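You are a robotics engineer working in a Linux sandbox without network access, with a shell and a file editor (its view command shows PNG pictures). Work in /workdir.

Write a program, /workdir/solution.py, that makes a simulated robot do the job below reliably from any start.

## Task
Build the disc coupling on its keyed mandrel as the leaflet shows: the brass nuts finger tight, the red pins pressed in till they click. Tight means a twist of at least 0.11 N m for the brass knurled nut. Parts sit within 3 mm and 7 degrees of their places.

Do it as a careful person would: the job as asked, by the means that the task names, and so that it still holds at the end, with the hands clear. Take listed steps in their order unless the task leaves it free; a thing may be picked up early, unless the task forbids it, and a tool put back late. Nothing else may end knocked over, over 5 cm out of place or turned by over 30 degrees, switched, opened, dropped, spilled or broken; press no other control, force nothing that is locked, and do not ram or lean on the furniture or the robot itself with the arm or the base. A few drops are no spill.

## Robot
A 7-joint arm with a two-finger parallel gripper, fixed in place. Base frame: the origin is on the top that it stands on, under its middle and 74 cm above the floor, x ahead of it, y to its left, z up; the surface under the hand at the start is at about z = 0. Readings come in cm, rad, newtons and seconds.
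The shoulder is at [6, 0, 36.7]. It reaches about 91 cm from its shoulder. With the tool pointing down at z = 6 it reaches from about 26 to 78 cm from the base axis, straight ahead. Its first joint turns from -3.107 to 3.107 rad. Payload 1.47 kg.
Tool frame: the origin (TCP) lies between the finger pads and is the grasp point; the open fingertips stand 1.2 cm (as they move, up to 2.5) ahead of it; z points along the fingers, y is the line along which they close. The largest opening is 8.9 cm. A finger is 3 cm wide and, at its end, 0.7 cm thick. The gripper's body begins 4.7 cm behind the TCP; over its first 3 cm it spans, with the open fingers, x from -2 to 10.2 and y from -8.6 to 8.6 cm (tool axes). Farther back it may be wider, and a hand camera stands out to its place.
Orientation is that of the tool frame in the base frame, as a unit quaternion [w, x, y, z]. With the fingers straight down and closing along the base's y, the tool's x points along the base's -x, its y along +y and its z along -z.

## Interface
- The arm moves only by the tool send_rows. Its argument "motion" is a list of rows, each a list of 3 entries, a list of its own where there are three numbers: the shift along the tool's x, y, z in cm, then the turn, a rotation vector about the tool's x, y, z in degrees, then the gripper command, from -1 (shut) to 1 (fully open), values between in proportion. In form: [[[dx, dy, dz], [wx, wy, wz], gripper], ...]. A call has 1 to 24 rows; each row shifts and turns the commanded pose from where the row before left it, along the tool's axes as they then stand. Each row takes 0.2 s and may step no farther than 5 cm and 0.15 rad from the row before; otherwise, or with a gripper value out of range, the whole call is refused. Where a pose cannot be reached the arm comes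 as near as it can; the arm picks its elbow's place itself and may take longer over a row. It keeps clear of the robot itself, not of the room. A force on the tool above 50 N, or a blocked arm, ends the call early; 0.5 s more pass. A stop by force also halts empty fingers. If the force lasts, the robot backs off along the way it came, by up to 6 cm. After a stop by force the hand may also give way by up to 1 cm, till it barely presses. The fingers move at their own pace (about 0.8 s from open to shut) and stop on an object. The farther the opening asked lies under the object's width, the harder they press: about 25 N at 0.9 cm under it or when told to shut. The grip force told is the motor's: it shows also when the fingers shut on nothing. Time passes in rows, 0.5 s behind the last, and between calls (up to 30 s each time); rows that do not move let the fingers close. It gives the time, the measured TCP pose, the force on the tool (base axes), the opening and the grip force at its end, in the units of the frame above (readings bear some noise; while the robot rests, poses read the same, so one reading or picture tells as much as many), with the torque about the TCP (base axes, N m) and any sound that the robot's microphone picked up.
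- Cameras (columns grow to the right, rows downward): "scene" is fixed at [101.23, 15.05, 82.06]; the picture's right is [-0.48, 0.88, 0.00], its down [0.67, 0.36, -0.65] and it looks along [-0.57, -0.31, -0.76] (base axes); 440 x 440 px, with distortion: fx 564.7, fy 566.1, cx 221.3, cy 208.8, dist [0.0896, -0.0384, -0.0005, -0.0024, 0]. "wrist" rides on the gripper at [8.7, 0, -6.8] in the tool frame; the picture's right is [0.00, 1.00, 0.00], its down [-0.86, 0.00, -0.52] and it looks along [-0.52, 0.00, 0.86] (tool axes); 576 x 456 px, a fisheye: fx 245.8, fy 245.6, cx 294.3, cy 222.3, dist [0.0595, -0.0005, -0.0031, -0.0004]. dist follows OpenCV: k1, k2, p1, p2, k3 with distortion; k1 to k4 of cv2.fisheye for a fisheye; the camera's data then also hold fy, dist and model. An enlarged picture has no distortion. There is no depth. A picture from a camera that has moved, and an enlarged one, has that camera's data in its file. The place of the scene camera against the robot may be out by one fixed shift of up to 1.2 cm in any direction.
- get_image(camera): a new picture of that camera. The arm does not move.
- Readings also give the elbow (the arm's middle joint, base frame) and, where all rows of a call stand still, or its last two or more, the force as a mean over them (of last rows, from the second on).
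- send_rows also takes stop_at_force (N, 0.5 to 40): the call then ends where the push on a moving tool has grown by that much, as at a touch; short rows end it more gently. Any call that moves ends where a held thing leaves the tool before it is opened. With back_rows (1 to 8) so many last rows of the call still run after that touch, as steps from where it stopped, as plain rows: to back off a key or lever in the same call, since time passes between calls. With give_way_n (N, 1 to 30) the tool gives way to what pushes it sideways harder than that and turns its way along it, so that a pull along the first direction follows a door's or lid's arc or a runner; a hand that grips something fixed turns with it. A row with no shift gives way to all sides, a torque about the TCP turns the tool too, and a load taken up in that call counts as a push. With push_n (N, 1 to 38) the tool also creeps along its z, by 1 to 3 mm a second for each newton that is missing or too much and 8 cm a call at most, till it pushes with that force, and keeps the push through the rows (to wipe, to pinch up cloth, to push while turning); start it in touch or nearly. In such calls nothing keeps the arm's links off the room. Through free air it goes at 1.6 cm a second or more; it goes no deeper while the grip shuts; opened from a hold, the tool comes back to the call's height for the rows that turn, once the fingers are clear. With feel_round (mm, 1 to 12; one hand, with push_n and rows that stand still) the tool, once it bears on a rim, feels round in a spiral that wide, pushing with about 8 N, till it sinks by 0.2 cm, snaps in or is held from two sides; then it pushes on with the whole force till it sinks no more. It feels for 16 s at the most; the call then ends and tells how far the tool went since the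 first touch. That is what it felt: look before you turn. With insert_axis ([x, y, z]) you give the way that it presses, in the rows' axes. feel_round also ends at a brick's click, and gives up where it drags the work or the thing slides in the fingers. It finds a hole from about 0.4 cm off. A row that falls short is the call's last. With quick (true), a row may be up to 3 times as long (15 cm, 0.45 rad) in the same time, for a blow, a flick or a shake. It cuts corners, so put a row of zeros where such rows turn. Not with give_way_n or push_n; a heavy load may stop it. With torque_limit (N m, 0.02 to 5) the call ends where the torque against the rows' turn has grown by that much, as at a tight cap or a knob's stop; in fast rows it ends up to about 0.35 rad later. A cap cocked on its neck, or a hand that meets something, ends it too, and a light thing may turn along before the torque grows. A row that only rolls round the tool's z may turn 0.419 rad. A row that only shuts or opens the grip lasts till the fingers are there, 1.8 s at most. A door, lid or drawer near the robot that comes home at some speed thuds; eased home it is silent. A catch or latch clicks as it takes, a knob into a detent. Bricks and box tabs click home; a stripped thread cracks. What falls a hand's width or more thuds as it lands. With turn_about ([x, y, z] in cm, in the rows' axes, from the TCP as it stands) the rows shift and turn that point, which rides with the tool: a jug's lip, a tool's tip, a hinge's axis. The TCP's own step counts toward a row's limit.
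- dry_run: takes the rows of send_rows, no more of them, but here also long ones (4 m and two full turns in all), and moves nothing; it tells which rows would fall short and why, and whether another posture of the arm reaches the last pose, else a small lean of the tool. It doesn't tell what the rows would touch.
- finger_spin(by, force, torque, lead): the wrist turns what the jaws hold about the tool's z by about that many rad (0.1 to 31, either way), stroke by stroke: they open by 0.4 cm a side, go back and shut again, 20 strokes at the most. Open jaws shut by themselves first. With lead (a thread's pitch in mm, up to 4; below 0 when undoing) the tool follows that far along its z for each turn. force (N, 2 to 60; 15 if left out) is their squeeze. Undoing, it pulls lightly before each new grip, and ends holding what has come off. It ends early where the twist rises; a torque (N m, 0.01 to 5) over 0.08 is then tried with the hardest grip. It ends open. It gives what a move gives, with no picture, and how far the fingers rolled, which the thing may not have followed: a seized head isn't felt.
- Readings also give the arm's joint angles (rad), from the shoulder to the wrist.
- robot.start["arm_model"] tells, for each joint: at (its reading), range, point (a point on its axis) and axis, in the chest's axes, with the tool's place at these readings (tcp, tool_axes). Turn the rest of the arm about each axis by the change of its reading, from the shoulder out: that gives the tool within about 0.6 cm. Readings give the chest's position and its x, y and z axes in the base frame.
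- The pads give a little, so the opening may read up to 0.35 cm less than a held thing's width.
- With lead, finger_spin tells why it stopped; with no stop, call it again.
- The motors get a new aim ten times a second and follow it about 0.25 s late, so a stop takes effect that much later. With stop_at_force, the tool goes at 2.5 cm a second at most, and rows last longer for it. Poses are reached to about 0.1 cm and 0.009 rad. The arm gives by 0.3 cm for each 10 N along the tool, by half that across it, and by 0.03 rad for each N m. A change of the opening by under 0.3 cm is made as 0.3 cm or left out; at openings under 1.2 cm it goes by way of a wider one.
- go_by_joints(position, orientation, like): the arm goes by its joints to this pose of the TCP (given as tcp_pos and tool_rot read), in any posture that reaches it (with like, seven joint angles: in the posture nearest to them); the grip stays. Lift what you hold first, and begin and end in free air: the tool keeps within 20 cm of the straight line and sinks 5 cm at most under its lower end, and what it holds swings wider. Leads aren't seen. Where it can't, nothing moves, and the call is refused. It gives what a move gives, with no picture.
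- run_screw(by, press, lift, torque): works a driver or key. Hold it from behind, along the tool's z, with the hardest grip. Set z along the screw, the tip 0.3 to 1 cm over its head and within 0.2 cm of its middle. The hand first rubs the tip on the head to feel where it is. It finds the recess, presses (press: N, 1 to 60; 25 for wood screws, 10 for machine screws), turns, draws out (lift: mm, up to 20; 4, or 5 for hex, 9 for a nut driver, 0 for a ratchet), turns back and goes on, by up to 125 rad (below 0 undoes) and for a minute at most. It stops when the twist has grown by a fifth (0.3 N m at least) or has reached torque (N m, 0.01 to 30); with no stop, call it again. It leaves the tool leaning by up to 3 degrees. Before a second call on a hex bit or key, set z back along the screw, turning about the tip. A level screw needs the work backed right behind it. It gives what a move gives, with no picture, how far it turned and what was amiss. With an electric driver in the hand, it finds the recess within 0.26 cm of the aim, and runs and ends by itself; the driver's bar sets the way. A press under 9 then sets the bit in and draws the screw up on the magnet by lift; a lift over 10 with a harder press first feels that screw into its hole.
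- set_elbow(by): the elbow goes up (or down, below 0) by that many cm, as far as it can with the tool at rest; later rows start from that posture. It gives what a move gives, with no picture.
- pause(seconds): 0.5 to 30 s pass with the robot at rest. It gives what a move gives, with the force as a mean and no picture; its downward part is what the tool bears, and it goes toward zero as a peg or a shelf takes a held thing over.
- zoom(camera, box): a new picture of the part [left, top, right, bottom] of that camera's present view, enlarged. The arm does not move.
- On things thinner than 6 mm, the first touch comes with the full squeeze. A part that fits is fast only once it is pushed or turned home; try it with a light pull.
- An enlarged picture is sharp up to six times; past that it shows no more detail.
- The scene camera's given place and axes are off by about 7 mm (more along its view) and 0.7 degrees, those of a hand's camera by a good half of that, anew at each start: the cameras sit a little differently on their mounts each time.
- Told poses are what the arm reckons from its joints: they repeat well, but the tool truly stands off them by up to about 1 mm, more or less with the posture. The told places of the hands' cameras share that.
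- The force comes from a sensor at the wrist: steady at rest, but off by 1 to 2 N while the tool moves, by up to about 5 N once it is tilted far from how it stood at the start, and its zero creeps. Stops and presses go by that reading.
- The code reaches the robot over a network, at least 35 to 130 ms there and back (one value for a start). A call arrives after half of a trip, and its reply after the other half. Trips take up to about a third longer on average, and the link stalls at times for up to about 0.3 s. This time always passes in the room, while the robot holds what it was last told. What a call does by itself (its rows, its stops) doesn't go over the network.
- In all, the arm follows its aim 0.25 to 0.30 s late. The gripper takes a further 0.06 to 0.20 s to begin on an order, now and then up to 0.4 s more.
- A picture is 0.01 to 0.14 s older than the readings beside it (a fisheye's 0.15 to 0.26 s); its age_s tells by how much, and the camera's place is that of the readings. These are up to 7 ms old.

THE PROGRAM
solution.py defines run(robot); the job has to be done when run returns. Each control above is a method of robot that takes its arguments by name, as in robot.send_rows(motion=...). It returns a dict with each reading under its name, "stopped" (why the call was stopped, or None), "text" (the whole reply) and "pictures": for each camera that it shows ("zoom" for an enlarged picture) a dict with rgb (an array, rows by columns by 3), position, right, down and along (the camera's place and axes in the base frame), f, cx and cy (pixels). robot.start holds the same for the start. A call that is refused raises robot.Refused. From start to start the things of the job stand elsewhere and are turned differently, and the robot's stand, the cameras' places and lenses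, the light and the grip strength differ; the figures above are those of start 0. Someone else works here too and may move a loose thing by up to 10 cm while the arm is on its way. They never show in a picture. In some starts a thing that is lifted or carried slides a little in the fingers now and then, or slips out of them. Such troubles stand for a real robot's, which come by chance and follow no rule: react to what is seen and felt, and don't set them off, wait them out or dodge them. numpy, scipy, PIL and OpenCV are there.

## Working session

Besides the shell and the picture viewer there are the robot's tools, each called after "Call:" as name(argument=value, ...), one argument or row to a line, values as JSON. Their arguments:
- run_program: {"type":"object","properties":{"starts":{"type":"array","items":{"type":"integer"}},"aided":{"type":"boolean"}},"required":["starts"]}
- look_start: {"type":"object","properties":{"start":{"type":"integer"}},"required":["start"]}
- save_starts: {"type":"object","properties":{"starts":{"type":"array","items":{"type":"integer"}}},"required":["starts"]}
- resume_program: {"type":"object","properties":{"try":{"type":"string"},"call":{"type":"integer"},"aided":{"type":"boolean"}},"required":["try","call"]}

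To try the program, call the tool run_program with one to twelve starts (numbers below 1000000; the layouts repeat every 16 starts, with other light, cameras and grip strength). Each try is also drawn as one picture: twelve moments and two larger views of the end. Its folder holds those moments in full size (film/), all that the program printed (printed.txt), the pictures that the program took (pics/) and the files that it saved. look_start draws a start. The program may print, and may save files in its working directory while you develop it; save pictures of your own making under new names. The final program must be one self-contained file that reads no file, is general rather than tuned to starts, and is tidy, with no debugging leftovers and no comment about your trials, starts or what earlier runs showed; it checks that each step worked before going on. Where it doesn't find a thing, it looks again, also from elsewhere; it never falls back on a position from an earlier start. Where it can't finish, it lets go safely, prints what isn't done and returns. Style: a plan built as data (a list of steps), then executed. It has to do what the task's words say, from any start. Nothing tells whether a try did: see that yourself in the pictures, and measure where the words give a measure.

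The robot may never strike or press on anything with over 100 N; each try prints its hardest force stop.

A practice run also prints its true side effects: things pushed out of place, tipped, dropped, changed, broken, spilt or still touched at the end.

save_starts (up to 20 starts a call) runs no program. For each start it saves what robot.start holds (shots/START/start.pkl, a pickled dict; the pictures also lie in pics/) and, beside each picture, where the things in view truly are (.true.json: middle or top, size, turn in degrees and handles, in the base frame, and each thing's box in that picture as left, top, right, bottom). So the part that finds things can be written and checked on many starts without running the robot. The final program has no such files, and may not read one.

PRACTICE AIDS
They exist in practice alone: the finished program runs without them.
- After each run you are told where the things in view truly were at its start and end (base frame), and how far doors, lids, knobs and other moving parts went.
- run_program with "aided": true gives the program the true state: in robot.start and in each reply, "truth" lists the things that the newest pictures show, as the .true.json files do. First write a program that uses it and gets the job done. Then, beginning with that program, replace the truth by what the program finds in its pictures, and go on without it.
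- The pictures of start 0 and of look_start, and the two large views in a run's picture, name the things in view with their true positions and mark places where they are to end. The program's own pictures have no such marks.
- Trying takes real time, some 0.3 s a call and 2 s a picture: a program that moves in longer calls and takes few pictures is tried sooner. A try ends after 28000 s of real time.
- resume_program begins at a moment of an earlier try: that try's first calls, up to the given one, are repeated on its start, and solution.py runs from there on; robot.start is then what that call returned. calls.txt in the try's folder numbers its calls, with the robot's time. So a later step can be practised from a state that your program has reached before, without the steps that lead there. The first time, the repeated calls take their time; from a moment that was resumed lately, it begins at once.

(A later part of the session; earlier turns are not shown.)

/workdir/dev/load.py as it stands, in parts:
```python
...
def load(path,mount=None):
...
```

```bash
cd /workdir; for s in 11 14 0; do echo == $s; cut -c1-250 runs/014_start$s/trace.txt; done; cd dev; python - <<'EOF'
import pickle
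for s in (11,14):
    log=pickle.load(open(f'/workdir/runs/014_start{s}/log.pkl','rb'))
    for i in range(85 if s==11 else 98,len(log)):
        n,a,r=log[i]; print(s,i,n,r.get('tcp_pos'),r.get('joint angles'),r.get('refused',''))
EOF
```

```text
== 11
10 REFUSED go_by_joints it found no way there; nothing moved
13 REFUSED go_by_joints it found no way there; nothing moved
15 REFUSED go_by_joints it found no way there; nothing moved
17 REFUSED go_by_joints it found no way there; nothing moved
56 STEP make room round the mandrel
56 relocate red pin [17.14 2.71 0.70]
62 pinpoint red pin 0.70 [0.13 0.07 0.00]
65 at grasp [-0.03 0.00 -0.02 -0.002 -0.002 0.001] [0.00 0.20 -0.40]
66 shut 1.40 1.40 [0.20 0.27 -0.19]
67 lifted [0.20 0.20 -0.80] 1.40
71 REFUSED go_by_joints it found no way there; nothing moved
77 set down red pin [0.03 -0.01 -0.05] [-0.10 0.30 0.00] stopped in row 1: the force on the tool changed by as much as was asked; the commanded pose now lies on the row's line, as far along as the tool got [43.47 -4.10 3.03]
82 pinpoint red pin 0.77 [0.11 -0.04 0.00]
82 relocate spacer bush [12.69 -15.68 0.50]
83 relocate spacer bush [12.69 -15.68 0.50]
87 REFUSED go_by_joints it found no way there; nothing moved
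88 REFUSED go_by_joints it found no way there; nothing moved
91 REFUSED go_by_joints it found no way there; nothing moved
94 REFUSED go_by_joints it found no way there; nothing moved
94 relocate spacer bush [12.69 -15.68 0.50]
104 pinpoint spacer bush 0.69 [-0.10 0.00 -0.00]
107 at grasp [-0.07 0.04 -0.05 0.001 -0.001 -0.000] [0.20 0.50 -0.40]
108 shut 1.40 1.40 [0.06 0.22 0.40]
109 lifted [0.00 0.00 -0.50] 1.40
== 14
45 STEP make room round the mandrel
45 relocate red pin [33.46 -29.59 0.70]
51 pinpoint red pin 0.84 [0.06 0.22 0.00]
54 at grasp [-0.01 -0.04 0.01 -0.000 -0.001 0.004] [-0.20 0.10 -0.20]
55 shut 1.35 1.40 [-0.15 0.27 -0.23]
56 lifted [0.00 0.30 -0.70] 1.35
65 set down red pin [0.01 0.03 -0.05] [0.40 0.50 1.00] stopped in row 2: the force on the tool changed by as much as was asked; the commanded pose now lies on the row's line, as far along as the tool got [56.25 -24.96 3.04]
68 relocate red pin [47.79 -30.23 0.70]
76 pinpoint red pin 0.77 [-0.20 0.28 0.00]
79 at grasp [-0.02 -0.01 -0.05 -0.001 0.003 -0.002] [0.20 -0.60 -0.30]
80 shut 1.41 1.40 [0.18 -0.43 -0.33]
81 lifted [0.30 -0.20 -0.60] 1.41
85 REFUSED go_by_joints it found no way there; nothing moved
91 set down red pin [0.03 -0.01 -0.04] [0.00 0.90 0.20] stopped in row 2: the force on the tool changed by as much as was asked; the commanded pose now lies on the row's line, as far along as the tool got [54.18 -16.02 3.07]
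94 relocate red pin [45.23 -23.47 0.86]
100 pinpoint red pin 0.94 [0.06 0.31 -0.01]
103 at grasp [-0.04 0.01 0.06 -0.000 0.004 -0.003] [-0.20 -0.20 -0.60]
104 shut 3.24 3.20 [-0.22 -0.01 -0.57]
105 lifted [0.00 -0.10 -0.80] 3.24
107 SETBACK the arm cannot get there
108 SETBACK the arm cannot get there
109 SETBACK the arm cannot get there
110 SETBACK the arm cannot get there
111 SETBACK the arm cannot get there
111 relocate spacer bush [17.78 -29.93 0.50]
117 pinpoint spacer bush 0.74 [0.10 0.06 0.00]
== 0
10 REFUSED go_by_joints it found no way there; nothing moved
11 REFUSED go_by_joints it found no way there; nothing moved
13 REFUSED go_by_joints it found no way there; nothing moved
15 REFUSED go_by_joints it found no way there; nothing moved
54 STEP make room round the mandrel
54 relocate red pin [37.75 -24.28 0.70]
58 pinpoint red pin 0.81 [-0.36 -0.19 0.00]
61 at grasp [0.03 -0.02 -0.01 -0.001 -0.002 -0.003] [0.30 -0.30 0.20]
62 shut 1.39 1.40 [0.40 -0.06 0.16]
63 lifted [0.20 0.10 0.10] 1.39
70 set down red pin [-0.05 0.02 -0.04] [0.40 -0.10 0.30] stopped in row 1: the force on the tool changed by as much as was asked; the commanded pose now lies on the row's line, as far along as the tool got [53.86 5.80 2.64]
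75 pinpoint red pin 0.88 [0.02 -0.00 -0.00]
75 relocate red pin [31.73 -27.19 0.70]
81 pinpoint red pin 0.82 [0.26 -0.09 -0.00]
84 at grasp [0.08 0.04 -0.02 -0.001 0.002 0.002] [0.10 0.00 0.10]
85 shut 1.36 1.40 [0.26 -0.12 0.25]
86 lifted [-0.10 -0.30 0.00] 1.36
93 set down red pin [-0.05 -0.00 -0.07] [0.30 -0.40 0.60] stopped in row 1: the force on the tool changed by as much as was asked; the commanded pose now lies on the row's line, as far along as the tool got [34.69 -25.81 2.63]
98 pinpoint red pin 0.84 [0.05 0.04 -0.00]
98 relocate red pin [25.60 -22.21 0.70]
102 pinpoint red pin 0.79 [-0.19 -0.05 -0.00]
105 at grasp [-0.02 -0.04 0.00 0.001 -0.006 0.003] [0.00 -0.40 0.50]
106 shut 0.59 0.60 [0.23 -0.40 0.28]
107 lifted [0.40 -0.10 -0.20] 0.59
113 set down red pin [0.00 0.03 -0.07] [0.30 -0.10 0.00] stopped in row 1: the force on the tool changed by as much as was asked; the commanded pose now lies on the row's line, as far along as the tool got [32.74 -15.25 2.59]
118 pinpoint red pin 0.88 [-0.06 -0.12 -0.00]
11 85 go_by_joints [36.58, -15.23, 10.94] [-0.63, 0.161, 0.319, 2.967, 0.394, -0.391, 0.016] 
11 86 go_by_joints [24.59, -19.58, 13.13] [-1.168, -0.271, 0.513, 3.035, 0.562, 0.25, -0.066] 
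11 87 go_by_joints None None it found no way there; nothing moved
11 88 go_by_joints None None it found no way there; nothing moved
11 89 go_by_joints [24.55, -19.68, 18.17] [-1.173, -0.562, 0.475, 3.014, 0.496, 0.56, -0.026] 
11 90 go_by_joints [12.65, -15.84, 19.48] [-1.841, -0.986, 0.717, 3.03, 0.644, 1.243, -0.173] 
11 91 go_by_joints None None it found no way there; nothing moved
11 92 go_by_joints [12.69, -15.88, 31.54] [-2.091, -1.211, 0.579, 2.742, 0.494, 1.716, -0.305] 
11 93 go_by_joints [13.18, -17.96, 22.89] [-1.855, -0.915, 0.593, 2.922, 0.529, 1.279, -0.161] 
11 94 go_by_joints None None it found no way there; nothing moved
11 95 send_rows [13.18, -17.96, 22.9] [-1.854, -0.918, 0.592, 2.925, 0.529, 1.279, -0.161] 
11 96 go_by_joints [13.09, -17.89, 34.86] [-2.014, -1.044, 0.482, 2.627, 0.412, 1.684, -0.223] 
11 97 go_by_joints [16.39, -14.49, 33.62] [-1.395, -0.417, -0.267, 2.585, 0.44, 1.81, 0.401] 
11 98 go_by_joints [14.03, -12.25, 27.49] [-0.85, 0.222, -0.946, 2.538, 0.482, 1.948, 1.009] 
11 99 go_by_joints [8.3, -13.46, 26.66] [-0.264, 0.862, -1.667, 2.494, 0.517, 2.084, 1.618] 
11 100 go_by_joints [12.75, -15.81, 36.41] [0.33, 1.482, -2.382, 2.452, 0.55, 2.208, 2.253] 
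11 101 go_by_joints [11.75, -19.03, 25.38] [0.538, 1.215, -2.114, 2.677, 0.756, 1.773, 2.457] 
11 102 go_by_joints [12.7, -15.75, 14.42] [0.766, 0.937, -1.845, 2.908, 0.962, 1.328, 2.676] 
11 103 pause [12.7, -15.78, 14.43] [0.768, 0.939, -1.847, 2.908, 0.963, 1.328, 2.676] 
11 104 zoom None None 
11 105 dry_run None None 
11 106 send_rows [12.75, -15.84, 3.58] [0.291, 0.867, -1.143, 2.824, 1.401, 1.03, 2.473] 
11 107 send_rows [12.63, -15.89, 3.12] [0.271, 0.878, -1.117, 2.817, 1.421, 1.026, 2.461] 
11 108 send_rows [12.65, -15.88, 3.13] [0.271, 0.878, -1.117, 2.817, 1.421, 1.026, 2.461] 
11 109 send_rows [12.68, -15.86, 4.32] [0.321, 0.848, -1.187, 2.838, 1.367, 1.031, 2.491] 
11 110 send_rows [12.72, -15.89, 15.3] [0.794, 0.939, -1.899, 2.904, 0.922, 1.342, 2.695] 
11 111 pause [12.71, -15.87, 15.28] [0.794, 0.939, -1.897, 2.904, 0.923, 1.34, 2.695] 
14 98 go_by_joints [44.77, -23.08, 11.23] [-0.164, 0.391, -0.138, 2.339, -1.276, 0.696, -1.005] 
14 99 pause [44.78, -23.05, 11.22] [-0.164, 0.391, -0.138, 2.339, -1.274, 0.698, -1.004] 
14 100 zoom None None 
14 101 dry_run None None 
14 102 send_rows [44.85, -22.88, 4.01] [-0.154, 0.623, -0.148, 2.232, -1.351, 0.646, -0.826] 
14 103 send_rows [44.87, -22.89, 3.48] [-0.154, 0.641, -0.15, 2.224, -1.358, 0.642, -0.813] 
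14 104 send_rows [44.83, -22.85, 3.46] [-0.148, 0.642, -0.152, 2.225, -1.365, 0.646, -0.799] 
14 105 send_rows [44.89, -22.87, 4.65] [-0.15, 0.604, -0.15, 2.243, -1.346, 0.654, -0.829] 
14 106 send_rows [44.81, -22.84, 11.14] [-0.159, 0.4, -0.133, 2.327, -1.236, 0.714, -0.997] 
14 107 pause [44.82, -22.86, 11.12] [-0.159, 0.4, -0.133, 2.327, -1.236, 0.716, -0.997] 
14 108 pause [44.82, -22.86, 11.12] [-0.159, 0.4, -0.133, 2.327, -1.236, 0.716, -0.997] 
14 109 pause [44.82, -22.86, 11.12] [-0.159, 0.4, -0.133, 2.327, -1.236, 0.716, -0.997] 
14 110 pause [44.82, -22.86, 11.12] [-0.159, 0.4, -0.133, 2.327, -1.236, 0.716, -0.997] 
14 111 pause [44.82, -22.86, 11.12] [-0.159, 0.4, -0.133, 2.327, -1.236, 0.716, -0.997] 
14 112 send_rows [44.82, -22.86, 11.12] [-0.159, 0.4, -0.133, 2.327, -1.236, 0.716, -0.997] 
14 113 go_by_joints [44.74, -22.95, 16.09] [-0.164, 0.251, -0.119, 2.365, -1.143, 0.775, -1.134] 
14 114 go_by_joints [30.34, -26.62, 10.83] [-0.693, 0.18, -0.049, 2.571, -0.565, 0.517, -1.175] 
14 115 go_by_joints [17.71, -29.97, 9.41] [-1.141, 0.11, -0.052, 2.773, 0.024, 0.262, -1.211] 
14 116 pause [17.79, -29.94, 9.41] [-1.14, 0.108, -0.051, 2.777, 0.023, 0.258, -1.211] 
14 117 zoom None None 
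14 118 dry_run None None 
14 119 send_rows [17.95, -29.87, 3.15] [-1.173, 0.386, -0.003, 2.728, 0.066, 0.028, -1.241] 
14 120 send_rows [17.89, -29.82, 2.93] [-1.175, 0.396, -0.002, 2.726, 0.066, 0.019, -1.241] 
```

```bash
cd /workdir; ls; ls src dev runs; wc -l src/*.py; cat dev/mk.sh
```

```text
dev
mont.py
pics
runs
shots
solution.py
src
start0
dev:
bench0.pkl
bench1.pkl
bench10.pkl
bench11.pkl
bench12.pkl
bench13.pkl
bench14.pkl
bench15.pkl
bench2.pkl
bench3.pkl
bench4.pkl
bench5.pkl
bench6.pkl
bench7.pkl
bench8.pkl
bench9.pkl
cal.pkl
core.py
harness.py
k1.py
k10.py
k11.py
k12.py
k13.py
k14.py
k15.py
k16.py
k17.py
k18.py
k19.py
k2.py
k20.py
k3.py
k4.py
k5.py
k6.py
k7.py
k8.py
k9.py
kin0.py
lg.py
lib0.py
load.py
m1.py
m2.py
meas.py
mk.sh
mock.py
prof
src_v1
t1.py
t2.py
t3.py
t4.py
t5.py
t6.py

runs:
002_start1
003_start4
004_start4
005_start4
006_start4
007_start4
007_start6
008_start0
008_start1
008_start2
008_start3
008_start5
008_start7
008_start8
009_start10
009_start11
009_start12
009_start13
009_start14
009_start15
009_start9
010_start11
011_start9
012_start9
013_start9
014_start0
014_start11
014_start14

src:
a_geometry.py
b_shapes.py
c_vision.py
d_arm.py
e_bench.py
f_plan.py
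g_scout.py
h_builder.py
i_plan.py
   99 src/a_geometry.py
  260 src/b_shapes.py
  271 src/c_vision.py
  179 src/d_arm.py
  321 src/e_bench.py
  279 src/f_plan.py
  235 src/g_scout.py
  318 src/h_builder.py
   46 src/i_plan.py
 2008 total
#!/bin/sh
cd /workdir && cat src/[a-z]_*.py dev/harness.py $1 > solution.py && python -c "import solution" && rm -rf __pycache__
```

```bash
cd /workdir; cat src/a_geometry.py src/b_shapes.py
```

```text
"""Builds the disc coupling on its keyed mandrel.

The hand camera surveys the bench and is calibrated on the mandrel's plate.  Each part is
then located by fitting its known outline to enlarged pictures: on the bench, in the
fingers, and again once it is in place.  Lengths are in cm, angles in rad, and a pose is a
4 x 4 matrix.
"""
import re
from collections import Counter, namedtuple
from contextlib import suppress
from functools import lru_cache
from itertools import chain, islice, product

import cv2
import numpy as np
from scipy.spatial.transform import Rotation

DEG = np.pi / 180
THIRD = 2 * np.pi / 3
UP = np.array([0.0, 0.0, 1.0])


class Setback(Exception):
    """An action did not work out; the step may be tried again."""


# ---------------------------------------------------------------- geometry

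def frame(position=(0, 0, 0), rotation=np.eye(3)):
    pose = np.eye(4)
    pose[:3, :3], pose[:3, 3] = rotation, position
    return pose


def shift(x=0.0, y=0.0, z=0.0):
    return frame((x, y, z))


def turn(x=0.0, y=0.0, z=0.0):
    return frame(rotation=Rotation.from_rotvec([x, y, z]).as_matrix())


def twist(step):
    """The pose for three shifts followed by a rotation vector."""
    return frame(step[:3], Rotation.from_rotvec(step[3:]).as_matrix())


def untwist(pose):
    return np.concatenate([pose[:3, 3], Rotation.from_matrix(pose[:3, :3]).as_rotvec()])


def inverse(pose):
    return frame(-pose[:3, 3] @ pose[:3, :3], pose[:3, :3].T)


def between(first, second, share):
    return first @ twist(share * untwist(inverse(first) @ second))


def apply(pose, points):
    return np.asarray(points, float) @ pose[:3, :3].T + pose[:3, 3]


def raised(pose, height):
    return shift(z=height) @ pose


def yaw_of(pose):
    return np.arctan2(pose[1, 0], pose[0, 0])


def levelled(pose):
    """The pose stood upright on the bench."""
    return shift(*pose[:2, 3]) @ turn(z=yaw_of(pose))


def wrap(angle, period=2 * np.pi):
    return (angle + period / 2) % period - period / 2


def polar(radius, angle):
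    return radius * np.cos(angle), radius * np.sin(angle)


def gap(first, second):
    """Horizontal distance between two poses."""
    return float(np.hypot(*(first[:2, 3] - second[:2, 3])))


def lean_between(first, second):
    """Angle between the z axes of two poses."""
    return float(np.arccos(np.clip(first[:3, 2] @ second[:3, 2], -1, 1)))


def hand_down(heading, tilt=0.0):
    """Fingers down with the camera towards `heading`; a positive tilt lifts the camera."""
    return turn(z=heading) @ turn(x=np.pi) @ turn(y=tilt)


# ---------------------------------------------------------------- shapes of things

BOLT_CIRCLE = 3.8
PLATE_TOP, MANDREL_TOP = 1.0, 7.4
HUB_HEIGHT, FLANGE, STUD_TOP = 2.8, 0.9, 4.9
BUSH_HEIGHT, NUT_HEIGHT, RING_THICKNESS, RING_HEIGHT = 1.0, 1.6, 0.3, 1.3
PIN_SHANK, PIN_LENGTH = 2.0, 3.2
STAND_TOP, COLUMN_RADIUS, COLUMN_TOP, TALLEST = 10.0, 6.5, 42.0, 27.5
KEY_SIDE = [k * THIRD for k in range(3)]
STUD_SIDE = [np.pi + k * THIRD for k in range(3)]


def disc(radius, cx=0.0, cy=0.0):
    return lambda x, y: np.hypot(x - cx, y - cy) - radius


def slab(x0, x1, y0, y1):
    return lambda x, y: np.maximum(np.maximum(x0 - x, x - x1), np.maximum(y0 - y, y - y1))


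def arm_half_width(x):
    return 1.0 + 0.124 * (BOLT_CIRCLE - x)


def spider(first_arm):
    """Signed distance to a hub's three-armed flange."""
    def distance(x, y):
        radius = np.hypot(x, y)
        along, across = polar(radius, wrap(np.arctan2(y, x) - first_arm, THIRD))
        arm = np.where(along < BOLT_CIRCLE, abs(across) - arm_half_width(along),
                       np.hypot(along - BOLT_CIRCLE, across) - 0.98)
        return np.minimum(arm, radius - 1.9)
    return distance


def ring_radius(angle):
    return np.interp(abs(wrap(angle, np.pi / 3)) / DEG, [0, 3, 6, 9, 12, 15, 18, 21, 24, 30],
                     [4.7, 4.67, 4.57, 4.42, 4.23, 4.1, 4.01, 3.93, 3.89, 3.88])


def ring_blank(x, y):
    radius = np.hypot(x, y)
    return np.maximum(radius - ring_radius(np.arctan2(y, x)), 2.4 - radius)


def curve(points):
    """Edge samples (point and tangent) midway between successive points."""
    points = np.asarray(points, float)
    steps = np.diff(points, axis=0)
    return np.hstack([points[:-1] + steps / 2, steps / np.linalg.norm(steps, axis=1)[:, None]])


def line(start, end, count):
    return curve(np.linspace(start, end, count + 1))


def arc(radius, z, count, centre=(0, 0), start=0.0, end=2 * np.pi):
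    angle = start + (end - start) * (np.arange(count) + 0.5) / count
    x, y = polar(radius, angle)
    return np.column_stack([x + centre[0], y + centre[1], np.full(count, z),
                            -np.sin(angle), np.cos(angle), np.zeros(count)])


def moved(pose, edges):
    return np.hstack([apply(pose, edges[:, :3]), edges[:, 3:] @ pose[:3, :3].T])


def spider_edges(arms, z):
    one = np.vstack([arc(0.98, z, 12, (BOLT_CIRCLE, 0), -1.35, 1.35)]
                    + [line((1.7, side * arm_half_width(1.7), z), (BOLT_CIRCLE, side, z), 9)
                       for side in (-1, 1)])
    return np.vstack([moved(turn(z=angle), one) for angle in arms])


class Shape:
    """Upright prisms (outline, bottom, top) with the edges that pictures show of them.

    `rims` are fixed edges; `barrels` (x, y, radius, bottom, top) are cylinders whose
    outline depends on where the camera is.
    """

    def __init__(self, solids, rims=(), barrels=(), extent=5.3):
        self.solids, self.barrels, self.extent = solids, barrels, extent
        self.rims = np.vstack(rims) if len(rims) else np.zeros((0, 6))
        self._skin = None

    def edges(self, eye):
        found = [self.rims]
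        for x, y, radius, bottom, top in self.barrels:
            towards = np.arctan2(eye[1] - y, eye[0] - x)
            spread = np.arccos(min(1.0, radius / max(np.hypot(eye[0] - x, eye[1] - y), 1e-6)))
            for side in (-1, 1):
                dx, dy = polar(radius, towards + side * spread)
                found.append(line((x + dx, y + dy, bottom), (x + dx, y + dy, top),
                                  int(np.clip(7 * (top - bottom), 4, 14))))
        return np.vstack(found)

    def hides(self, points, eye, margin):
        """Which points the shape, grown by `margin`, hides from the eye (all in its frame)."""
        rays = eye - points
        rise = np.where(abs(rays[:, 2]) < 1e-6, 1e-6, rays[:, 2])
        hidden = np.zeros(len(points), bool)
        for outline, bottom, top in self.solids:
            ends = np.array([bottom - margin - points[:, 2], top + margin - points[:, 2]]) / rise
            near, far = np.clip(np.sort(ends, axis=0), 0, 1)
            along = near[:, None] + (far - near)[:, None] * np.linspace(0, 1, 24) ** 1.6
            distance = outline(points[:, :1] + along * rays[:, :1],
                               points[:, 1:2] + along * rays[:, 1:2])
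            hidden |= (far > near) & (distance.min(axis=1) < margin)
        return hidden

    def covers(self, point, margin):
        """Whether a point lies over or under the shape, grown by `margin`."""
        return any(outline(point[0], point[1]) < margin for outline, _, _ in self.solids)

    @property
    def skin(self):
        """Points that cover the surface."""
        if self._skin is None:
            x, y = np.meshgrid(*[np.arange(-self.extent, self.extent, 0.14)] * 2)
            points = []
            for outline, bottom, top in self.solids:
                distance = outline(x, y)
                for z in np.linspace(bottom, top, int((top - bottom) / 0.14) + 2):
                    keep = (distance < 0.06) & ((distance > -0.1) | (z in (bottom, top)))
                    points.append(np.column_stack([x[keep], y[keep], np.full(keep.sum(), z)]))
            self._skin = np.vstack(points)
        return self._skin


def make_mandrel():
    corners = [(4.8, -5.2), (4.8, 5.2), (-4.8, 5.2), (-4.8, -5.2)]
    bolts = list(product((-3.7, 3.7), (-4.1, 4.1)))
    sides = [line((*corners[k - 1], PLATE_TOP), (*corners[k], PLATE_TOP), 30)[1:-1]
             for k in range(4)]
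    return Shape(
        [(slab(-4.8, 4.8, -5.2, 5.2), 0, PLATE_TOP), (disc(1.0), PLATE_TOP, MANDREL_TOP - 0.27),
         (disc(0.8), PLATE_TOP, MANDREL_TOP),
         (slab(0, 1.3, -0.3, 0.3), PLATE_TOP, MANDREL_TOP - 0.3)]
        + [(disc(0.62, *bolt), PLATE_TOP, PLATE_TOP + 0.7) for bolt in bolts],
        sides + [arc(0.88, PLATE_TOP + 0.13, 20, bolt) for bolt in bolts]
        + [arc(0.8, MANDREL_TOP, 32), arc(1.0, MANDREL_TOP - 0.27, 32)])


def make_studded_hub():
    studs = [polar(BOLT_CIRCLE, angle) for angle in STUD_SIDE]
    return Shape(
        [(disc(1.9), 0, HUB_HEIGHT), (spider(np.pi), HUB_HEIGHT - FLANGE, HUB_HEIGHT)]
        + [(disc(0.3, *stud), HUB_HEIGHT, STUD_TOP - 0.1) for stud in studs],
        [spider_edges(STUD_SIDE, HUB_HEIGHT), arc(1.03, HUB_HEIGHT, 30, start=0.45, end=5.83)]
        + [arc(1.91, HUB_HEIGHT, 4, start=a - 0.25, end=a + 0.25) for a in KEY_SIDE]
        + [arc(0.205, STUD_TOP, 10, stud) for stud in studs],
        [(*stud, 0.3, HUB_HEIGHT + 0.3, STUD_TOP - 0.2) for stud in studs])


def make_drilled_hub():
    return Shape(
        [(disc(1.9), 0, HUB_HEIGHT), (spider(0), 0, FLANGE)],
        [spider_edges(KEY_SIDE, FLANGE), arc(1.03, HUB_HEIGHT, 30, start=0.45, end=5.83),
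         arc(1.89, HUB_HEIGHT, 48)]
        + [arc(0.33, FLANGE, 14, polar(BOLT_CIRCLE, angle)) for angle in KEY_SIDE],
        [(0, 0, 1.9, FLANGE + 0.3, HUB_HEIGHT - 0.1)])


def make_ring():
    bushes = [polar(BOLT_CIRCLE, angle) for angle in KEY_SIDE]
    angle = np.linspace(0, 2 * np.pi, 121)
    outline = curve(np.column_stack([*polar(ring_radius(angle), angle), np.zeros(121)]))
    return Shape(
        [(ring_blank, 0, RING_THICKNESS)]
        + [(disc(0.7, *bush), 0, RING_HEIGHT) for bush in bushes],
        [moved(shift(z=z), edges) for z in (0, RING_THICKNESS)
         for edges in (outline, arc(2.4, 0, 44))]
        + [arc(0.335, RING_THICKNESS, 14, polar(BOLT_CIRCLE, a)) for a in STUD_SIDE]
        + [arc(0.67, RING_HEIGHT, 24, bush) for bush in bushes]
        + [arc(0.4, RING_HEIGHT, 12, bush) for bush in bushes])


def make_spacer():
    return Shape([(disc(0.7), 0, BUSH_HEIGHT)],
                 [arc(0.672, BUSH_HEIGHT, 40), arc(0.39, BUSH_HEIGHT, 20), arc(0.695, 0.03, 28),
                  arc(0.39, 0, 20)],
                 [(0, 0, 0.7, 0.1, BUSH_HEIGHT - 0.1)], extent=0.9)


def make_nut():
    """The knurled end is up, the plain skirt down."""
    return Shape([(disc(0.78), 0.3, NUT_HEIGHT - 0.05), (disc(0.7), 0, NUT_HEIGHT)],
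                 [arc(0.735, NUT_HEIGHT, 40), arc(0.375, NUT_HEIGHT, 20), arc(0.66, 0, 28),
                  arc(0.375, 0, 20)],
                 [(0, 0, 0.78, 0.4, NUT_HEIGHT - 0.1)], extent=0.9)


def make_pin():
    """The tip is at the origin and the head is up."""
    return Shape([(disc(0.3), 0.35, PIN_SHANK), (disc(0.7), PIN_SHANK, PIN_LENGTH - 0.1),
                  (disc(0.6), PIN_SHANK, PIN_LENGTH), (disc(0.17), 0, 0.35)],
                 [arc(0.7, PIN_SHANK, 40), arc(0.7, PIN_LENGTH - 0.1, 28),
                  arc(0.6, PIN_LENGTH, 28), arc(0.17, 0, 12)],
                 [(0, 0, 0.3, 0.4, PIN_SHANK - 0.05),
                  (0, 0, 0.7, PIN_SHANK + 0.05, PIN_LENGTH - 0.15)], extent=0.8)


def make_block(height):
    corners = [(2, -5.8, height), (2, 5.8, height), (-2, 5.8, height), (-2, -5.8, height)]
    return Shape([(slab(-2, 2, -5.8, 5.8), 0, height)],
                 [line(corners[k - 1], corners[k], 36 if k % 2 else 14) for k in range(4)],
                 extent=6.3)


SHAPES = {"nut block": make_block(1.0), "pin block": make_block(2.4),
          "mandrel": make_mandrel(), "studded hub": make_studded_hub(),
          "drilled hub": make_drilled_hub(), "flex ring": make_ring(),
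          "spacer bush": make_spacer(), "brass nut": make_nut(), "red pin": make_pin()}

STAND = Shape([(slab(-16, 13.6, -13, 22), 6, STAND_TOP)], extent=22.5)
MAX_OPENING, FINGER_HALF_WIDTH = 8.9, 1.52


def tip_depth(opening):
    """How far the fingertips stand ahead of the TCP."""
    return float(np.interp(opening, [0, 1.5, 2.2, 3, 4, 5.5, 6.8, 7.5, 8.9],
                           [2.4, 2.48, 2.5, 2.47, 2.4, 2.16, 1.89, 1.71, 1.2]))


def hand_boxes(opening):
    """Boxes (x0, x1, y0, y1, z0, z1) in the tool frame: eight of the fingers, then the rest."""
    tip, half = tip_depth(opening), opening / 2
    finger = [(FINGER_HALF_WIDTH, 0, 0.7, 4, 0), (1.05, 0.7, 1.35, 4, 0.9),
              (1.45, 0.3, 2.2, 6.5, 3.7), (1.0, 2.2, min(5.3, 8.7 - half), 9, 5.4)]
    boxes = [(-wide, wide, *sorted((side * (half + inner), side * (half + outer))),
              tip - back, tip - front)
             for wide, inner, outer, back, front in finger for side in (-1, 1)]
    return boxes + [(-2.3, 3.0, -5.1, 5.1, -9, -4.7), (-3.8, 3.8, -5, 5, -22, -9),
                    (-5.6, -3.2, -1.8, 1.8, -12, -8.3), (7.6, 11, -1.6, 1.6, -10, -6.6),
                    (3.8, 7.6, -0.6, 0.6, -12.5, -9)]


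def hand_shape(opening):
    return Shape([(slab(*box[:4]), *box[4:]) for box in hand_boxes(opening)[:9]])


@lru_cache
def hand_points(opening):
    """Points on the surface of the fingers, and on that of the rest of the hand."""
    clouds = []
    for index, box in enumerate(hand_boxes(opening)):
        spacing = 0.3 if index < 4 else 1.0
        axes = [np.linspace(low, high, int((high - low) / spacing) + 2)
                for low, high in zip(box[::2], box[1::2])]
        points = np.stack(np.meshgrid(*axes), axis=-1).reshape(-1, 3)
        clouds.append(points[((points == box[::2]) | (points == box[1::2])).any(axis=1)])
    return np.vstack(clouds[:4]), np.vstack(clouds[4:])


def hand_cloud(opening):
    fingers, rest = hand_points(round(opening, 1))
    return np.vstack([fingers[::7], rest])
```

```bash
cd /workdir; cat src/c_vision.py src/d_arm.py
```

```text
# ---------------------------------------------------------------- pictures

Body = namedtuple("Body", "shape pose")
Fit = namedtuple("Fit", "pose quality")


def sample(image, pixels):
    """The image's values at an array of (column, row) places."""
    flat = np.asarray(pixels, np.float32).reshape(-1, 2)
    padded = np.zeros((-(-len(flat) // 512) * 512 or 512, 2), np.float32)
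    padded[:len(flat)] = flat
    values = cv2.remap(image, padded.reshape(-1, 512, 2), None, cv2.INTER_LINEAR,
                       borderMode=cv2.BORDER_REPLICATE)
    return values.reshape(len(padded), -1)[:len(flat)].reshape(pixels.shape[:-1] + image.shape[2:])


def chroma(rgb):
    """Red against green and blue against green, whatever the brightness."""
    return (rgb[..., ::2] - rgb[..., 1:2]) / (rgb.sum(axis=-1, keepdims=True) + 0.06)


def edge_features(rgb):
    return np.dstack([(rgb.mean(axis=2) + 0.02) ** 0.6, 1.2 * chroma(rgb)]).astype(np.float32)


def edge_field(features, floor):
    """Edge strength (0 to 1) times the cosine and sine of twice the gradient's angle."""
    dx, dy = (cv2.Sobel(features, cv2.CV_32F, *order, scale=1 / 8) for order in ((1, 0), (0, 1)))
    xx, yy, xy = (dx * dx).sum(axis=2), (dy * dy).sum(axis=2), (dx * dy).sum(axis=2)
    return np.dstack([xx - yy, 2 * xy]) / (xx + yy + floor ** 2)[..., None]


class Mount:
    """By how much a camera truly stands off its told pose."""

    def __init__(self):
        self.error = np.eye(4)


class Shot:
    """A picture with its camera and the bodies that block its view, such as the hand."""

    def __init__(self, picture, mount, hand=None):
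        self.lens = {key: value for key, value in picture.items() if key != "rgb"}
        self.rgb = np.asarray(picture["rgb"], np.float32) / 255
        axes = np.column_stack([picture["right"], picture["down"], picture["along"]])
        self.told = frame(picture["position"], Rotation.from_matrix(axes).as_matrix())
        self.mount, self.hand, self.blockers = mount, hand, [hand] if hand else []
        self.smooth = cv2.GaussianBlur(self.rgb, (0, 0), 0.8)
        self.features = edge_features(self.smooth)

    @property
    def pose(self):
        return self.told @ self.mount.error

    @property
    def eye(self):
        return self.pose[:3, 3]

    def project(self, points, camera=None):
        local = apply(inverse(self.pose if camera is None else camera), points)
        lens, flat, depth = self.lens, local[..., :2], local[..., 2:]
        if lens.get("model") == "fisheye":
            radius = np.linalg.norm(flat, axis=-1, keepdims=True) + 1e-9
            angle = np.minimum(np.arctan2(radius, depth), 1.5)
            flat = flat * angle * np.polyval([*lens["dist"][::-1], 1], angle ** 2) / radius
        else:
            flat = flat / np.maximum(depth, 1e-3)
            if lens.get("model") == "radial":
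                square = np.minimum((flat ** 2).sum(axis=-1, keepdims=True), 1.0)
                flat = flat * (1 + square * (lens["dist"][0] + square * lens["dist"][1]))
        return flat * [lens["f"], lens.get("fy", lens["f"])] + [lens["cx"], lens["cy"]]

    def contains(self, pixels, border=3):
        height, width = self.rgb.shape[:2]
        inside = ((pixels > border) & (pixels < [width - 1 - border, height - 1 - border]))
        inside = inside.all(axis=-1)
        if self.lens.get("model") == "fisheye":
            centre = [self.lens["cx"], self.lens["cy"]]
            inside &= np.linalg.norm(pixels - centre, axis=-1) < 1.05 * self.lens["f"]
        return inside

    def scale(self, point):
        """Pixels per cm at a point."""
        local = apply(inverse(self.pose), point)
        fisheye = self.lens.get("model") == "fisheye"
        return self.lens["f"] / max(np.linalg.norm(local) if fisheye else local[2], 1.0)

    def sees(self, points, others=()):
        seen = self.contains(self.project(points))
        for shape, pose in [*others, *self.blockers]:
            back = inverse(pose)
            seen &= ~shape.hides(apply(back, points), apply(back, self.eye), 0.03)
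        return seen

    def visible_edges(self, body, others=()):
        """The body's edge samples, in its own frame, that nothing hides."""
        eye = apply(inverse(body.pose), self.eye)
        edges = body.shape.edges(eye)
        edges = edges[~body.shape.hides(edges[:, :3], eye, -0.03)]
        return edges[self.sees(apply(body.pose, edges[:, :3]), others)]

    def outline(self, edges):
        """Where edge samples fall in the picture, and their normals there."""
        pixels = self.project(edges[..., :3])
        along = self.project(edges[..., :3] + 0.01 * edges[..., 3:]) - pixels
        along /= np.linalg.norm(along, axis=-1, keepdims=True) + 1e-12
        return pixels, along[..., ::-1] * [1, -1]

    def nearest_edges(self, pixels, normals, reach):
        """Offset along each normal to the most likely edge, and that edge's contrast."""
        steps = np.arange(-reach - 2, reach + 3)
        places = pixels[:, None] + steps[:, None] * normals[:, None]
        beside = (normals[:, ::-1] * [1, -1])[:, None]
        profile = sum(sample(self.features, places + k * beside) for k in (-1.5, 0, 1.5)) / 3
        slope = np.linalg.norm(profile[:, 2:] - profile[:, :-2], axis=-1)
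        before, middle, after = slope[:, :-2], slope[:, 1:-1], slope[:, 2:]
        peaks = (middle >= before) & (middle >= after)
        merit = peaks * np.sqrt(middle) * np.exp(-1.4 * (steps[2:-2] / reach) ** 2)
        best = np.arange(len(pixels)), merit.argmax(axis=1)
        bend = np.minimum(before[best] - 2 * middle[best] + after[best], -1e-6)
        offset = steps[2:-2][best[1]] + np.clip(0.5 * (before[best] - after[best]) / bend, -1, 1)
        return offset, middle[best] * peaks[best]


Match = namedtuple("Match", "shot points targets normals weights scale")


def match_edges(body, shot, others, reach):
    """Pairs the body's visible edge samples with edges up to `reach` cm from them."""
    edges = shot.visible_edges(body, others)
    scale = shot.scale(body.pose[:3, 3])
    pixels, normals = shot.outline(moved(body.pose, edges))
    offset, contrast = shot.nearest_edges(pixels, normals, max(3, int(reach * scale)))
    return Match(shot, edges[:, :3], pixels + offset[:, None] * normals, normals,
                 np.clip((contrast - 0.012) / 0.04, 0, 1), scale)


def misses(match, pose, camera=None):
    """How far, in pixels, the samples lie from their edges."""
    pixels = match.shot.project(apply(pose, match.points), camera)
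    return ((pixels - match.targets) * match.normals).sum(axis=1)


def support(matches, pose):
    """The share of the edge samples that lie on a clear edge."""
    hits = np.concatenate([(abs(misses(m, pose)) < max(1.0, 0.03 * m.scale)) * m.weights
                           for m in matches])
    return float(hits.sum() / max(len(hits), 25))


def robust_step(residuals, weights, noise, value, spread):
    """Re-weighted least squares about `value`, whose prior is zero give or take `spread`."""
    base = residuals(value)
    slopes = np.column_stack([(residuals(value + step) - base) / 1e-4
                              for step in 1e-4 * np.eye(len(value))])
    change = np.zeros(len(value))
    for _ in range(5):
        trust = weights / (1 + ((base + slopes @ change) / noise) ** 2) / (4 * noise) ** 2
        weighted = slopes.T * trust
        change = np.linalg.solve(weighted @ slopes + np.diag(spread ** -2.0),
                                 -weighted @ base - value / spread ** 2)
    return value + change


def refine(body, shots, spread, others=(), pivot=None, start=None, reach=0.2):
    """Fits a body's pose to pictures.

    The pose may differ from `body.pose` by about `spread`: shifts along and turns about the
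    axes of the frame `pivot`.  The search begins at `start`.
    """
    pivot = frame(body.pose[:3, 3]) if pivot is None else pivot
    spread, rest = np.asarray(spread, float), inverse(pivot) @ body.pose

    def pose_at(value):
        return pivot @ twist(value) @ rest

    value = np.zeros(6) if start is None else untwist(inverse(pivot) @ start @ inverse(rest))
    for span in np.geomspace(reach, 0.05, 5):
        matches = [match_edges(Body(body.shape, pose_at(value)), s, others, span) for s in shots]
        noise = np.concatenate([np.full(len(m.points), max(0.5, span * m.scale / 5))
                                for m in matches])
        value = robust_step(lambda v: np.concatenate([misses(m, pose_at(v)) for m in matches]),
                            np.concatenate([m.weights for m in matches]), noise, value, spread)
    return Fit(pose_at(value), support(matches, pose_at(value)))


def best_guesses(body, shot, pivot, ranges, others=(), count=4):
    """Tries a grid of poses about `pivot` and returns the best, unlike each other.

    `ranges` maps an axis (0 to 2 shifts, 3 to 5 turns) to its half range and step.
    """
    axes = [np.arange(-int(half / step + 0.5), int(half / step + 0.5) + 1) * step
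            for half, step in (ranges.get(axis, (0, 1)) for axis in range(6))]
    steps = np.array([ranges.get(axis, (0, 1))[1] for axis in range(6)])
    edges = shot.visible_edges(body, others)
    if len(edges) < 10:
        return [body.pose]
    rest = inverse(pivot) @ body.pose
    edges = moved(rest, edges[::len(edges) // 160 + 1])
    blur = max(0.7, 0.5 * min(ranges[a][1] for a in ranges if a < 3) * shot.scale(pivot[:3, 3]))
    field = cv2.GaussianBlur(edge_field(shot.features, 0.012), (0, 0), blur)
    shifts = np.array(list(product(*axes[:3])))
    values, scores = [], []
    for rotation in product(*axes[3:]):
        turned = moved(pivot @ turn(*rotation), edges)
        normals = shot.outline(turned)[1]
        wanted = np.column_stack([normals[:, 0] ** 2 - normals[:, 1] ** 2, 2 * normals.prod(1)])
        pixels = shot.project(turned[:, :3] + (shifts @ pivot[:3, :3].T)[:, None])
        scores.append((sample(field, pixels) * wanted).sum(axis=2).mean(axis=1))
        values.append(np.hstack([shifts, np.tile(rotation, (len(shifts), 1))]))
    values, scores, guesses = np.vstack(values), np.concatenate(scores), []
    for _ in range(count):
        value = values[scores.argmax()]
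        guesses.append(pivot @ twist(value) @ rest)
        scores[(abs(values - value) / steps).max(axis=1) < 1.5] = -1
    return guesses


def locate(body, shots, ranges, spread, others=(), pivot=None):
    """A coarse search in the first picture, then the best fit to all of them."""
    pivot = frame(body.pose[:3, 3]) if pivot is None else pivot
    fits = [refine(body, shots, spread, others, pivot, guess, reach=1.3 * ranges[0][1] + 0.02)
            for guess in best_guesses(body, shots[0], pivot, ranges, others)]
    return max(fits, key=lambda fit: fit.quality)


def locate_plate(plate, shot, reach):
    ranges = {0: (reach, 0.25), 1: (reach, 0.25), 2: (1.5, 0.5), 5: (4 * reach * DEG, 2.5 * DEG)}
    return locate(Body(SHAPES["mandrel"], plate), [shot], ranges, [3, 3, 2, 0.02, 0.02, 1])


def calibrate(mount, plate, shots):
    """Fits the camera's mounting error and the plate's place together to several views."""
    shape = SHAPES["mandrel"]
    spread = np.array([0.5] * 3 + [0.01] * 3 + [5, 5, 0.005, 1e-3, 1e-3, 1])
    fits = [(shot, locate_plate(plate, shot, 1.5)) for shot in shots]
    views = [(shot, fit.pose) for shot, fit in fits if fit.quality > 0.5]
    if len(views) < 2:
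        raise Setback("the mandrel's plate is not in clear view")
    value = np.concatenate([untwist(mount.error), np.zeros(6)])

    def residuals(v):
        return np.concatenate([misses(m, plate @ twist(v[6:]), m.shot.told @ twist(v[:6]))
                               for m in matches])

    matches = [match_edges(Body(shape, pose), shot, (), 0.06) for shot, pose in views]
    for noise in (20, 5, 1.5, 0.8, 0.6, 0.6):
        value = robust_step(residuals, np.concatenate([m.weights for m in matches]), noise,
                            value, spread)
        mount.error, pose = twist(value[:6]), plate @ twist(value[6:])
        if noise < 1:
            matches = [match_edges(Body(shape, pose), shot, (), 0.1) for shot, _ in views]
    return Fit(levelled(pose), support(matches, pose))


def brightness(shots, points, others=()):
    """Median brightness of those of the points that the pictures show; None if too few."""
    values = np.concatenate([sample(shot.smooth, shot.project(points)).mean(axis=1)
                             [shot.sees(points, others)] for shot in shots])
    return float(np.median(values)) if len(values) >= 3 else None


def turn_to_key(plate, shots):
    """The plate's pose, of two like ones, that has the black key on its x axis."""
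    key = [(1.15, 0, z) for z in np.arange(2, 7, 0.5)]
    post = Body(Shape([(disc(0.95), 0, MANDREL_TOP)]), plate)
    return min((plate, plate @ turn(z=np.pi)),
               key=lambda pose: brightness(shots, apply(pose, key), [post]) or 1)


# ---------------------------------------------------------------- the arm

class Kinematics:
    """The arm's model, for many postures at once."""

    def __init__(self, start):
        model, chest = start["arm_model"], np.array(start["chest position"])
        self.rest = np.array(model["at"])
        self.low, self.high = np.array(model["range"]).T + [[0.06], [-0.06]]
        self.points = np.array(model["point"]) + chest
        self.axes = np.array(model["axis"]) / np.linalg.norm(model["axis"], axis=1)[:, None]
        self.tool = frame(np.array(model["tcp"]) + chest,
                          Rotation.from_matrix(np.array(model["tool_axes"]).T).as_matrix())
        self.shoulder = self.points[1]

    def forward(self, joints):
        """Tool poses, and a point on and the direction of each joint's axis."""
        rotation, offset = np.tile(np.eye(3), (len(joints), 1, 1)), np.zeros((len(joints), 3))
        points, axes = [], []
        for point, axis, angle in zip(self.points, self.axes, (joints - self.rest).T):
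            points.append(rotation @ point + offset)
            axes.append(rotation @ axis)
            rotation = rotation @ Rotation.from_rotvec(angle[:, None] * axis).as_matrix()
            offset = points[-1] - rotation @ point
        poses = np.tile(np.eye(4), (len(joints), 1, 1))
        poses[:, :3, :3], poses[:, :3, 3] = rotation, offset
        return poses @ self.tool, np.stack(points, axis=1), np.stack(axes, axis=1)

    def descend(self, targets, joints, rounds=40):
        """Damped least squares from the given postures; also tells which arrived."""
        joints = np.clip(joints, self.low, self.high)
        for _ in range(rounds):
            poses, points, axes = self.forward(joints)
            turns = targets[:, :3, :3] @ poses[:, :3, :3].transpose(0, 2, 1)
            error = np.hstack([(targets[:, :3, 3] - poses[:, :3, 3]) / 30,
                               Rotation.from_matrix(turns).as_rotvec()])
            if abs(error).max() < 1e-4:
                break
            slopes = np.concatenate([np.cross(axes, poses[:, None, :3, 3] - points) / 30, axes], 2)
            ease = np.tile([1, 1, 0.3, 1, 0.7, 1, 1], (len(joints), 1))
            for _ in range(2):
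                eased = slopes * ease[..., None]
                normal = eased.transpose(0, 2, 1) @ eased + 4e-4 * np.eye(6)
                step = (eased @ np.linalg.solve(normal, error[..., None]))[..., 0] * ease
                ease = ease * ~(((joints <= self.low) & (step < 0))
                                | ((joints >= self.high) & (step > 0)))
            step /= np.maximum(1, abs(step).max(axis=1) / 0.4)[:, None]
            joints = np.clip(joints + step, self.low, self.high)
        return joints, np.linalg.norm(error, axis=1) < 2e-3

    def strain(self, joints):
        """How far a posture is from an easy one: elbow up, joints well within their ranges."""
        room = np.minimum(joints - self.low, self.high - joints)
        return (abs(joints[..., 2]) + 0.3 * abs(joints[..., 4])
                + 3 * np.clip(0.3 - room, 0, None).sum(axis=-1)
                + 3 * np.clip(0.8 - joints[..., 3], 0, None))

    def wrist(self, poses):
        """Where the wrist is, from the shoulder, for each tool pose."""
        return poses[:, :3, 3] - 22 * poses[:, :3, 2] - self.shoulder

    def solve(self, targets):
        """The easiest posture for each pose, and its strain (infinite if out of reach)."""
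        targets = np.asarray(targets)
        bearing = np.arctan2(*self.wrist(targets)[:, 1::-1].T)
        heading = np.arctan2(targets[:, 0, 1], -targets[:, 1, 1])
        seeds = np.tile([0, 0.3, 0, 2.1, 0, 0.7, 0], (3, len(targets), 1))
        seeds[..., 0] = bearing
        seeds[..., 6] = wrap(bearing - heading + np.array([[0], [0.9], [-0.9]]))
        joints, arrived = self.descend(np.tile(targets, (3, 1, 1)), seeds.reshape(-1, 7))
        strain = np.where(arrived, self.strain(joints), np.inf).reshape(3, -1)
        best = strain.argmin(axis=0), np.arange(len(targets))
        return joints.reshape(3, -1, 7)[best], strain[best]

    def follow(self, target, joints):
        """The posture near `joints` that reaches the pose, or None."""
        joints, arrived = self.descend(target[None], np.array([joints], float))
        return joints[0] if arrived[0] else None


class Refusal(Setback):
    """The robot would not make a move."""


class Arm:
    """The robot's controls, in terms of poses, with its latest readings."""

    def __init__(self, robot):
        self.robot, self.model = robot, Kinematics(robot.start)
        self.mount, self.grip = Mount(), 1.0
        self.note(robot.start)
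        self.aimed, self.wide = self.pose, Shot(robot.start["pictures"]["wrist"], self.mount)
        self.camera = inverse(self.pose) @ self.wide.told

    def note(self, reply):
        w, x, y, z = reply["tool_rot"]
        self.pose = frame(reply["tcp_pos"], Rotation.from_quat([x, y, z, w]).as_matrix())
        self.joints, self.opening = np.array(reply["joint angles"]), reply["opening"]
        self.force = np.array(reply.get("mean force", reply["wrist_force"]))
        self.reply = reply
        return reply

    def command(self, name, **arguments):
        try:
            return self.note(getattr(self.robot, name)(**arguments))
        except self.robot.Refused as refusal:
            raise Refusal(f"{name} was refused: {refusal}") from None

    def rows(self, start, target, step):
        """Rows along the straight line between two poses."""
        change = untwist(inverse(start) @ target)
        count = int(np.ceil(max(np.linalg.norm(change[:3]) / step,
                                np.linalg.norm(change[3:]) / 0.12, 1)))
        turns = Rotation.from_rotvec(np.arange(count)[:, None] * change[3:] / count)
        return [[offset.tolist(), (change[3:] / count / DEG).tolist(), self.grip]
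                for offset in turns.inv().apply(change[:3] / count)]

    def still(self, count):
        return [[[0, 0, 0], [0, 0, 0], self.grip]] * count

    def glide(self, target, step=2.0, **options):
        """Moves in a straight line; tells whether it got there without being stopped.

        Rows count from the commanded pose, about which the arm scatters a little, so only a
        share of the last miss is made good.
        """
        start = between(self.aimed, self.pose, 0.3)
        rows, self.aimed = self.rows(start, target, step), target
        for first in range(0, len(rows), 24):
            if self.command("send_rows", motion=rows[first:first + 24], **options)["stopped"]:
                way, gone = (target - start)[:3, 3], (self.pose - start)[:3, 3]
                self.aimed = between(start, target, np.clip(gone @ way / (way @ way + 1e-9), 0, 1))
                return False
        return True

    def can_glide(self, target):
        rows = self.rows(self.pose, target, 5.0)
        return len(rows) <= 24 and not self.robot.dry_run(motion=rows).get("would fall short")

    def swing(self, posture):
        """Goes by the joints, in legs short enough to keep to an even course."""
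        legs = int(np.ceil((abs(posture - self.joints) / [*[0.8] * 6, 1.7]).max()))
        postures = np.linspace(self.joints, posture, legs + 1)[1:]
        for pose, joints in zip(self.model.forward(postures)[0], postures):
            x, y, z, w = Rotation.from_matrix(pose[:3, :3]).as_quat().tolist()
            reply = self.command("go_by_joints", position=pose[:3, 3].tolist(),
                                 orientation=[w, x, y, z], like=joints.tolist())
            self.aimed = self.pose if reply["stopped"] else pose
            if reply["stopped"]:
                raise Setback(f"the arm was stopped on its way: {reply['stopped']}")

    def jaws(self, opening):
        self.grip = float(np.clip(2 * opening / MAX_OPENING - 1, -1, 1))
        self.command("send_rows", motion=self.still(1))

    def settle(self):
        self.command("pause", seconds=0.5)

    def hand(self):
        return Body(hand_shape(self.opening), self.pose)

    def picture(self):
        return Shot(self.robot.get_image(camera="wrist")["pictures"]["wrist"], self.mount,
                    self.hand())

    def close_up(self, points, margin=0.5):
        """An enlarged picture that takes in the points and `margin` cm round them."""
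        camera = self.pose @ self.camera @ self.mount.error
        points = np.reshape(points, (-1, 3))
        pixels = self.wide.project(points, camera)
        border = margin * self.wide.lens["f"] / np.linalg.norm(points[0] - camera[:3, 3])
        half = np.clip(np.ptp(pixels, axis=0).max() / 2 + border, 46, 165)
        size = np.array(self.wide.rgb.shape[1::-1])
        centre = np.clip((pixels.min(axis=0) + pixels.max(axis=0)) / 2, half, size - half)
        box = [int(value) for value in (*(centre - half), *(centre + half))]
        return Shot(self.robot.zoom(camera="wrist", box=box)["pictures"]["zoom"], self.mount,
                    self.hand())
```

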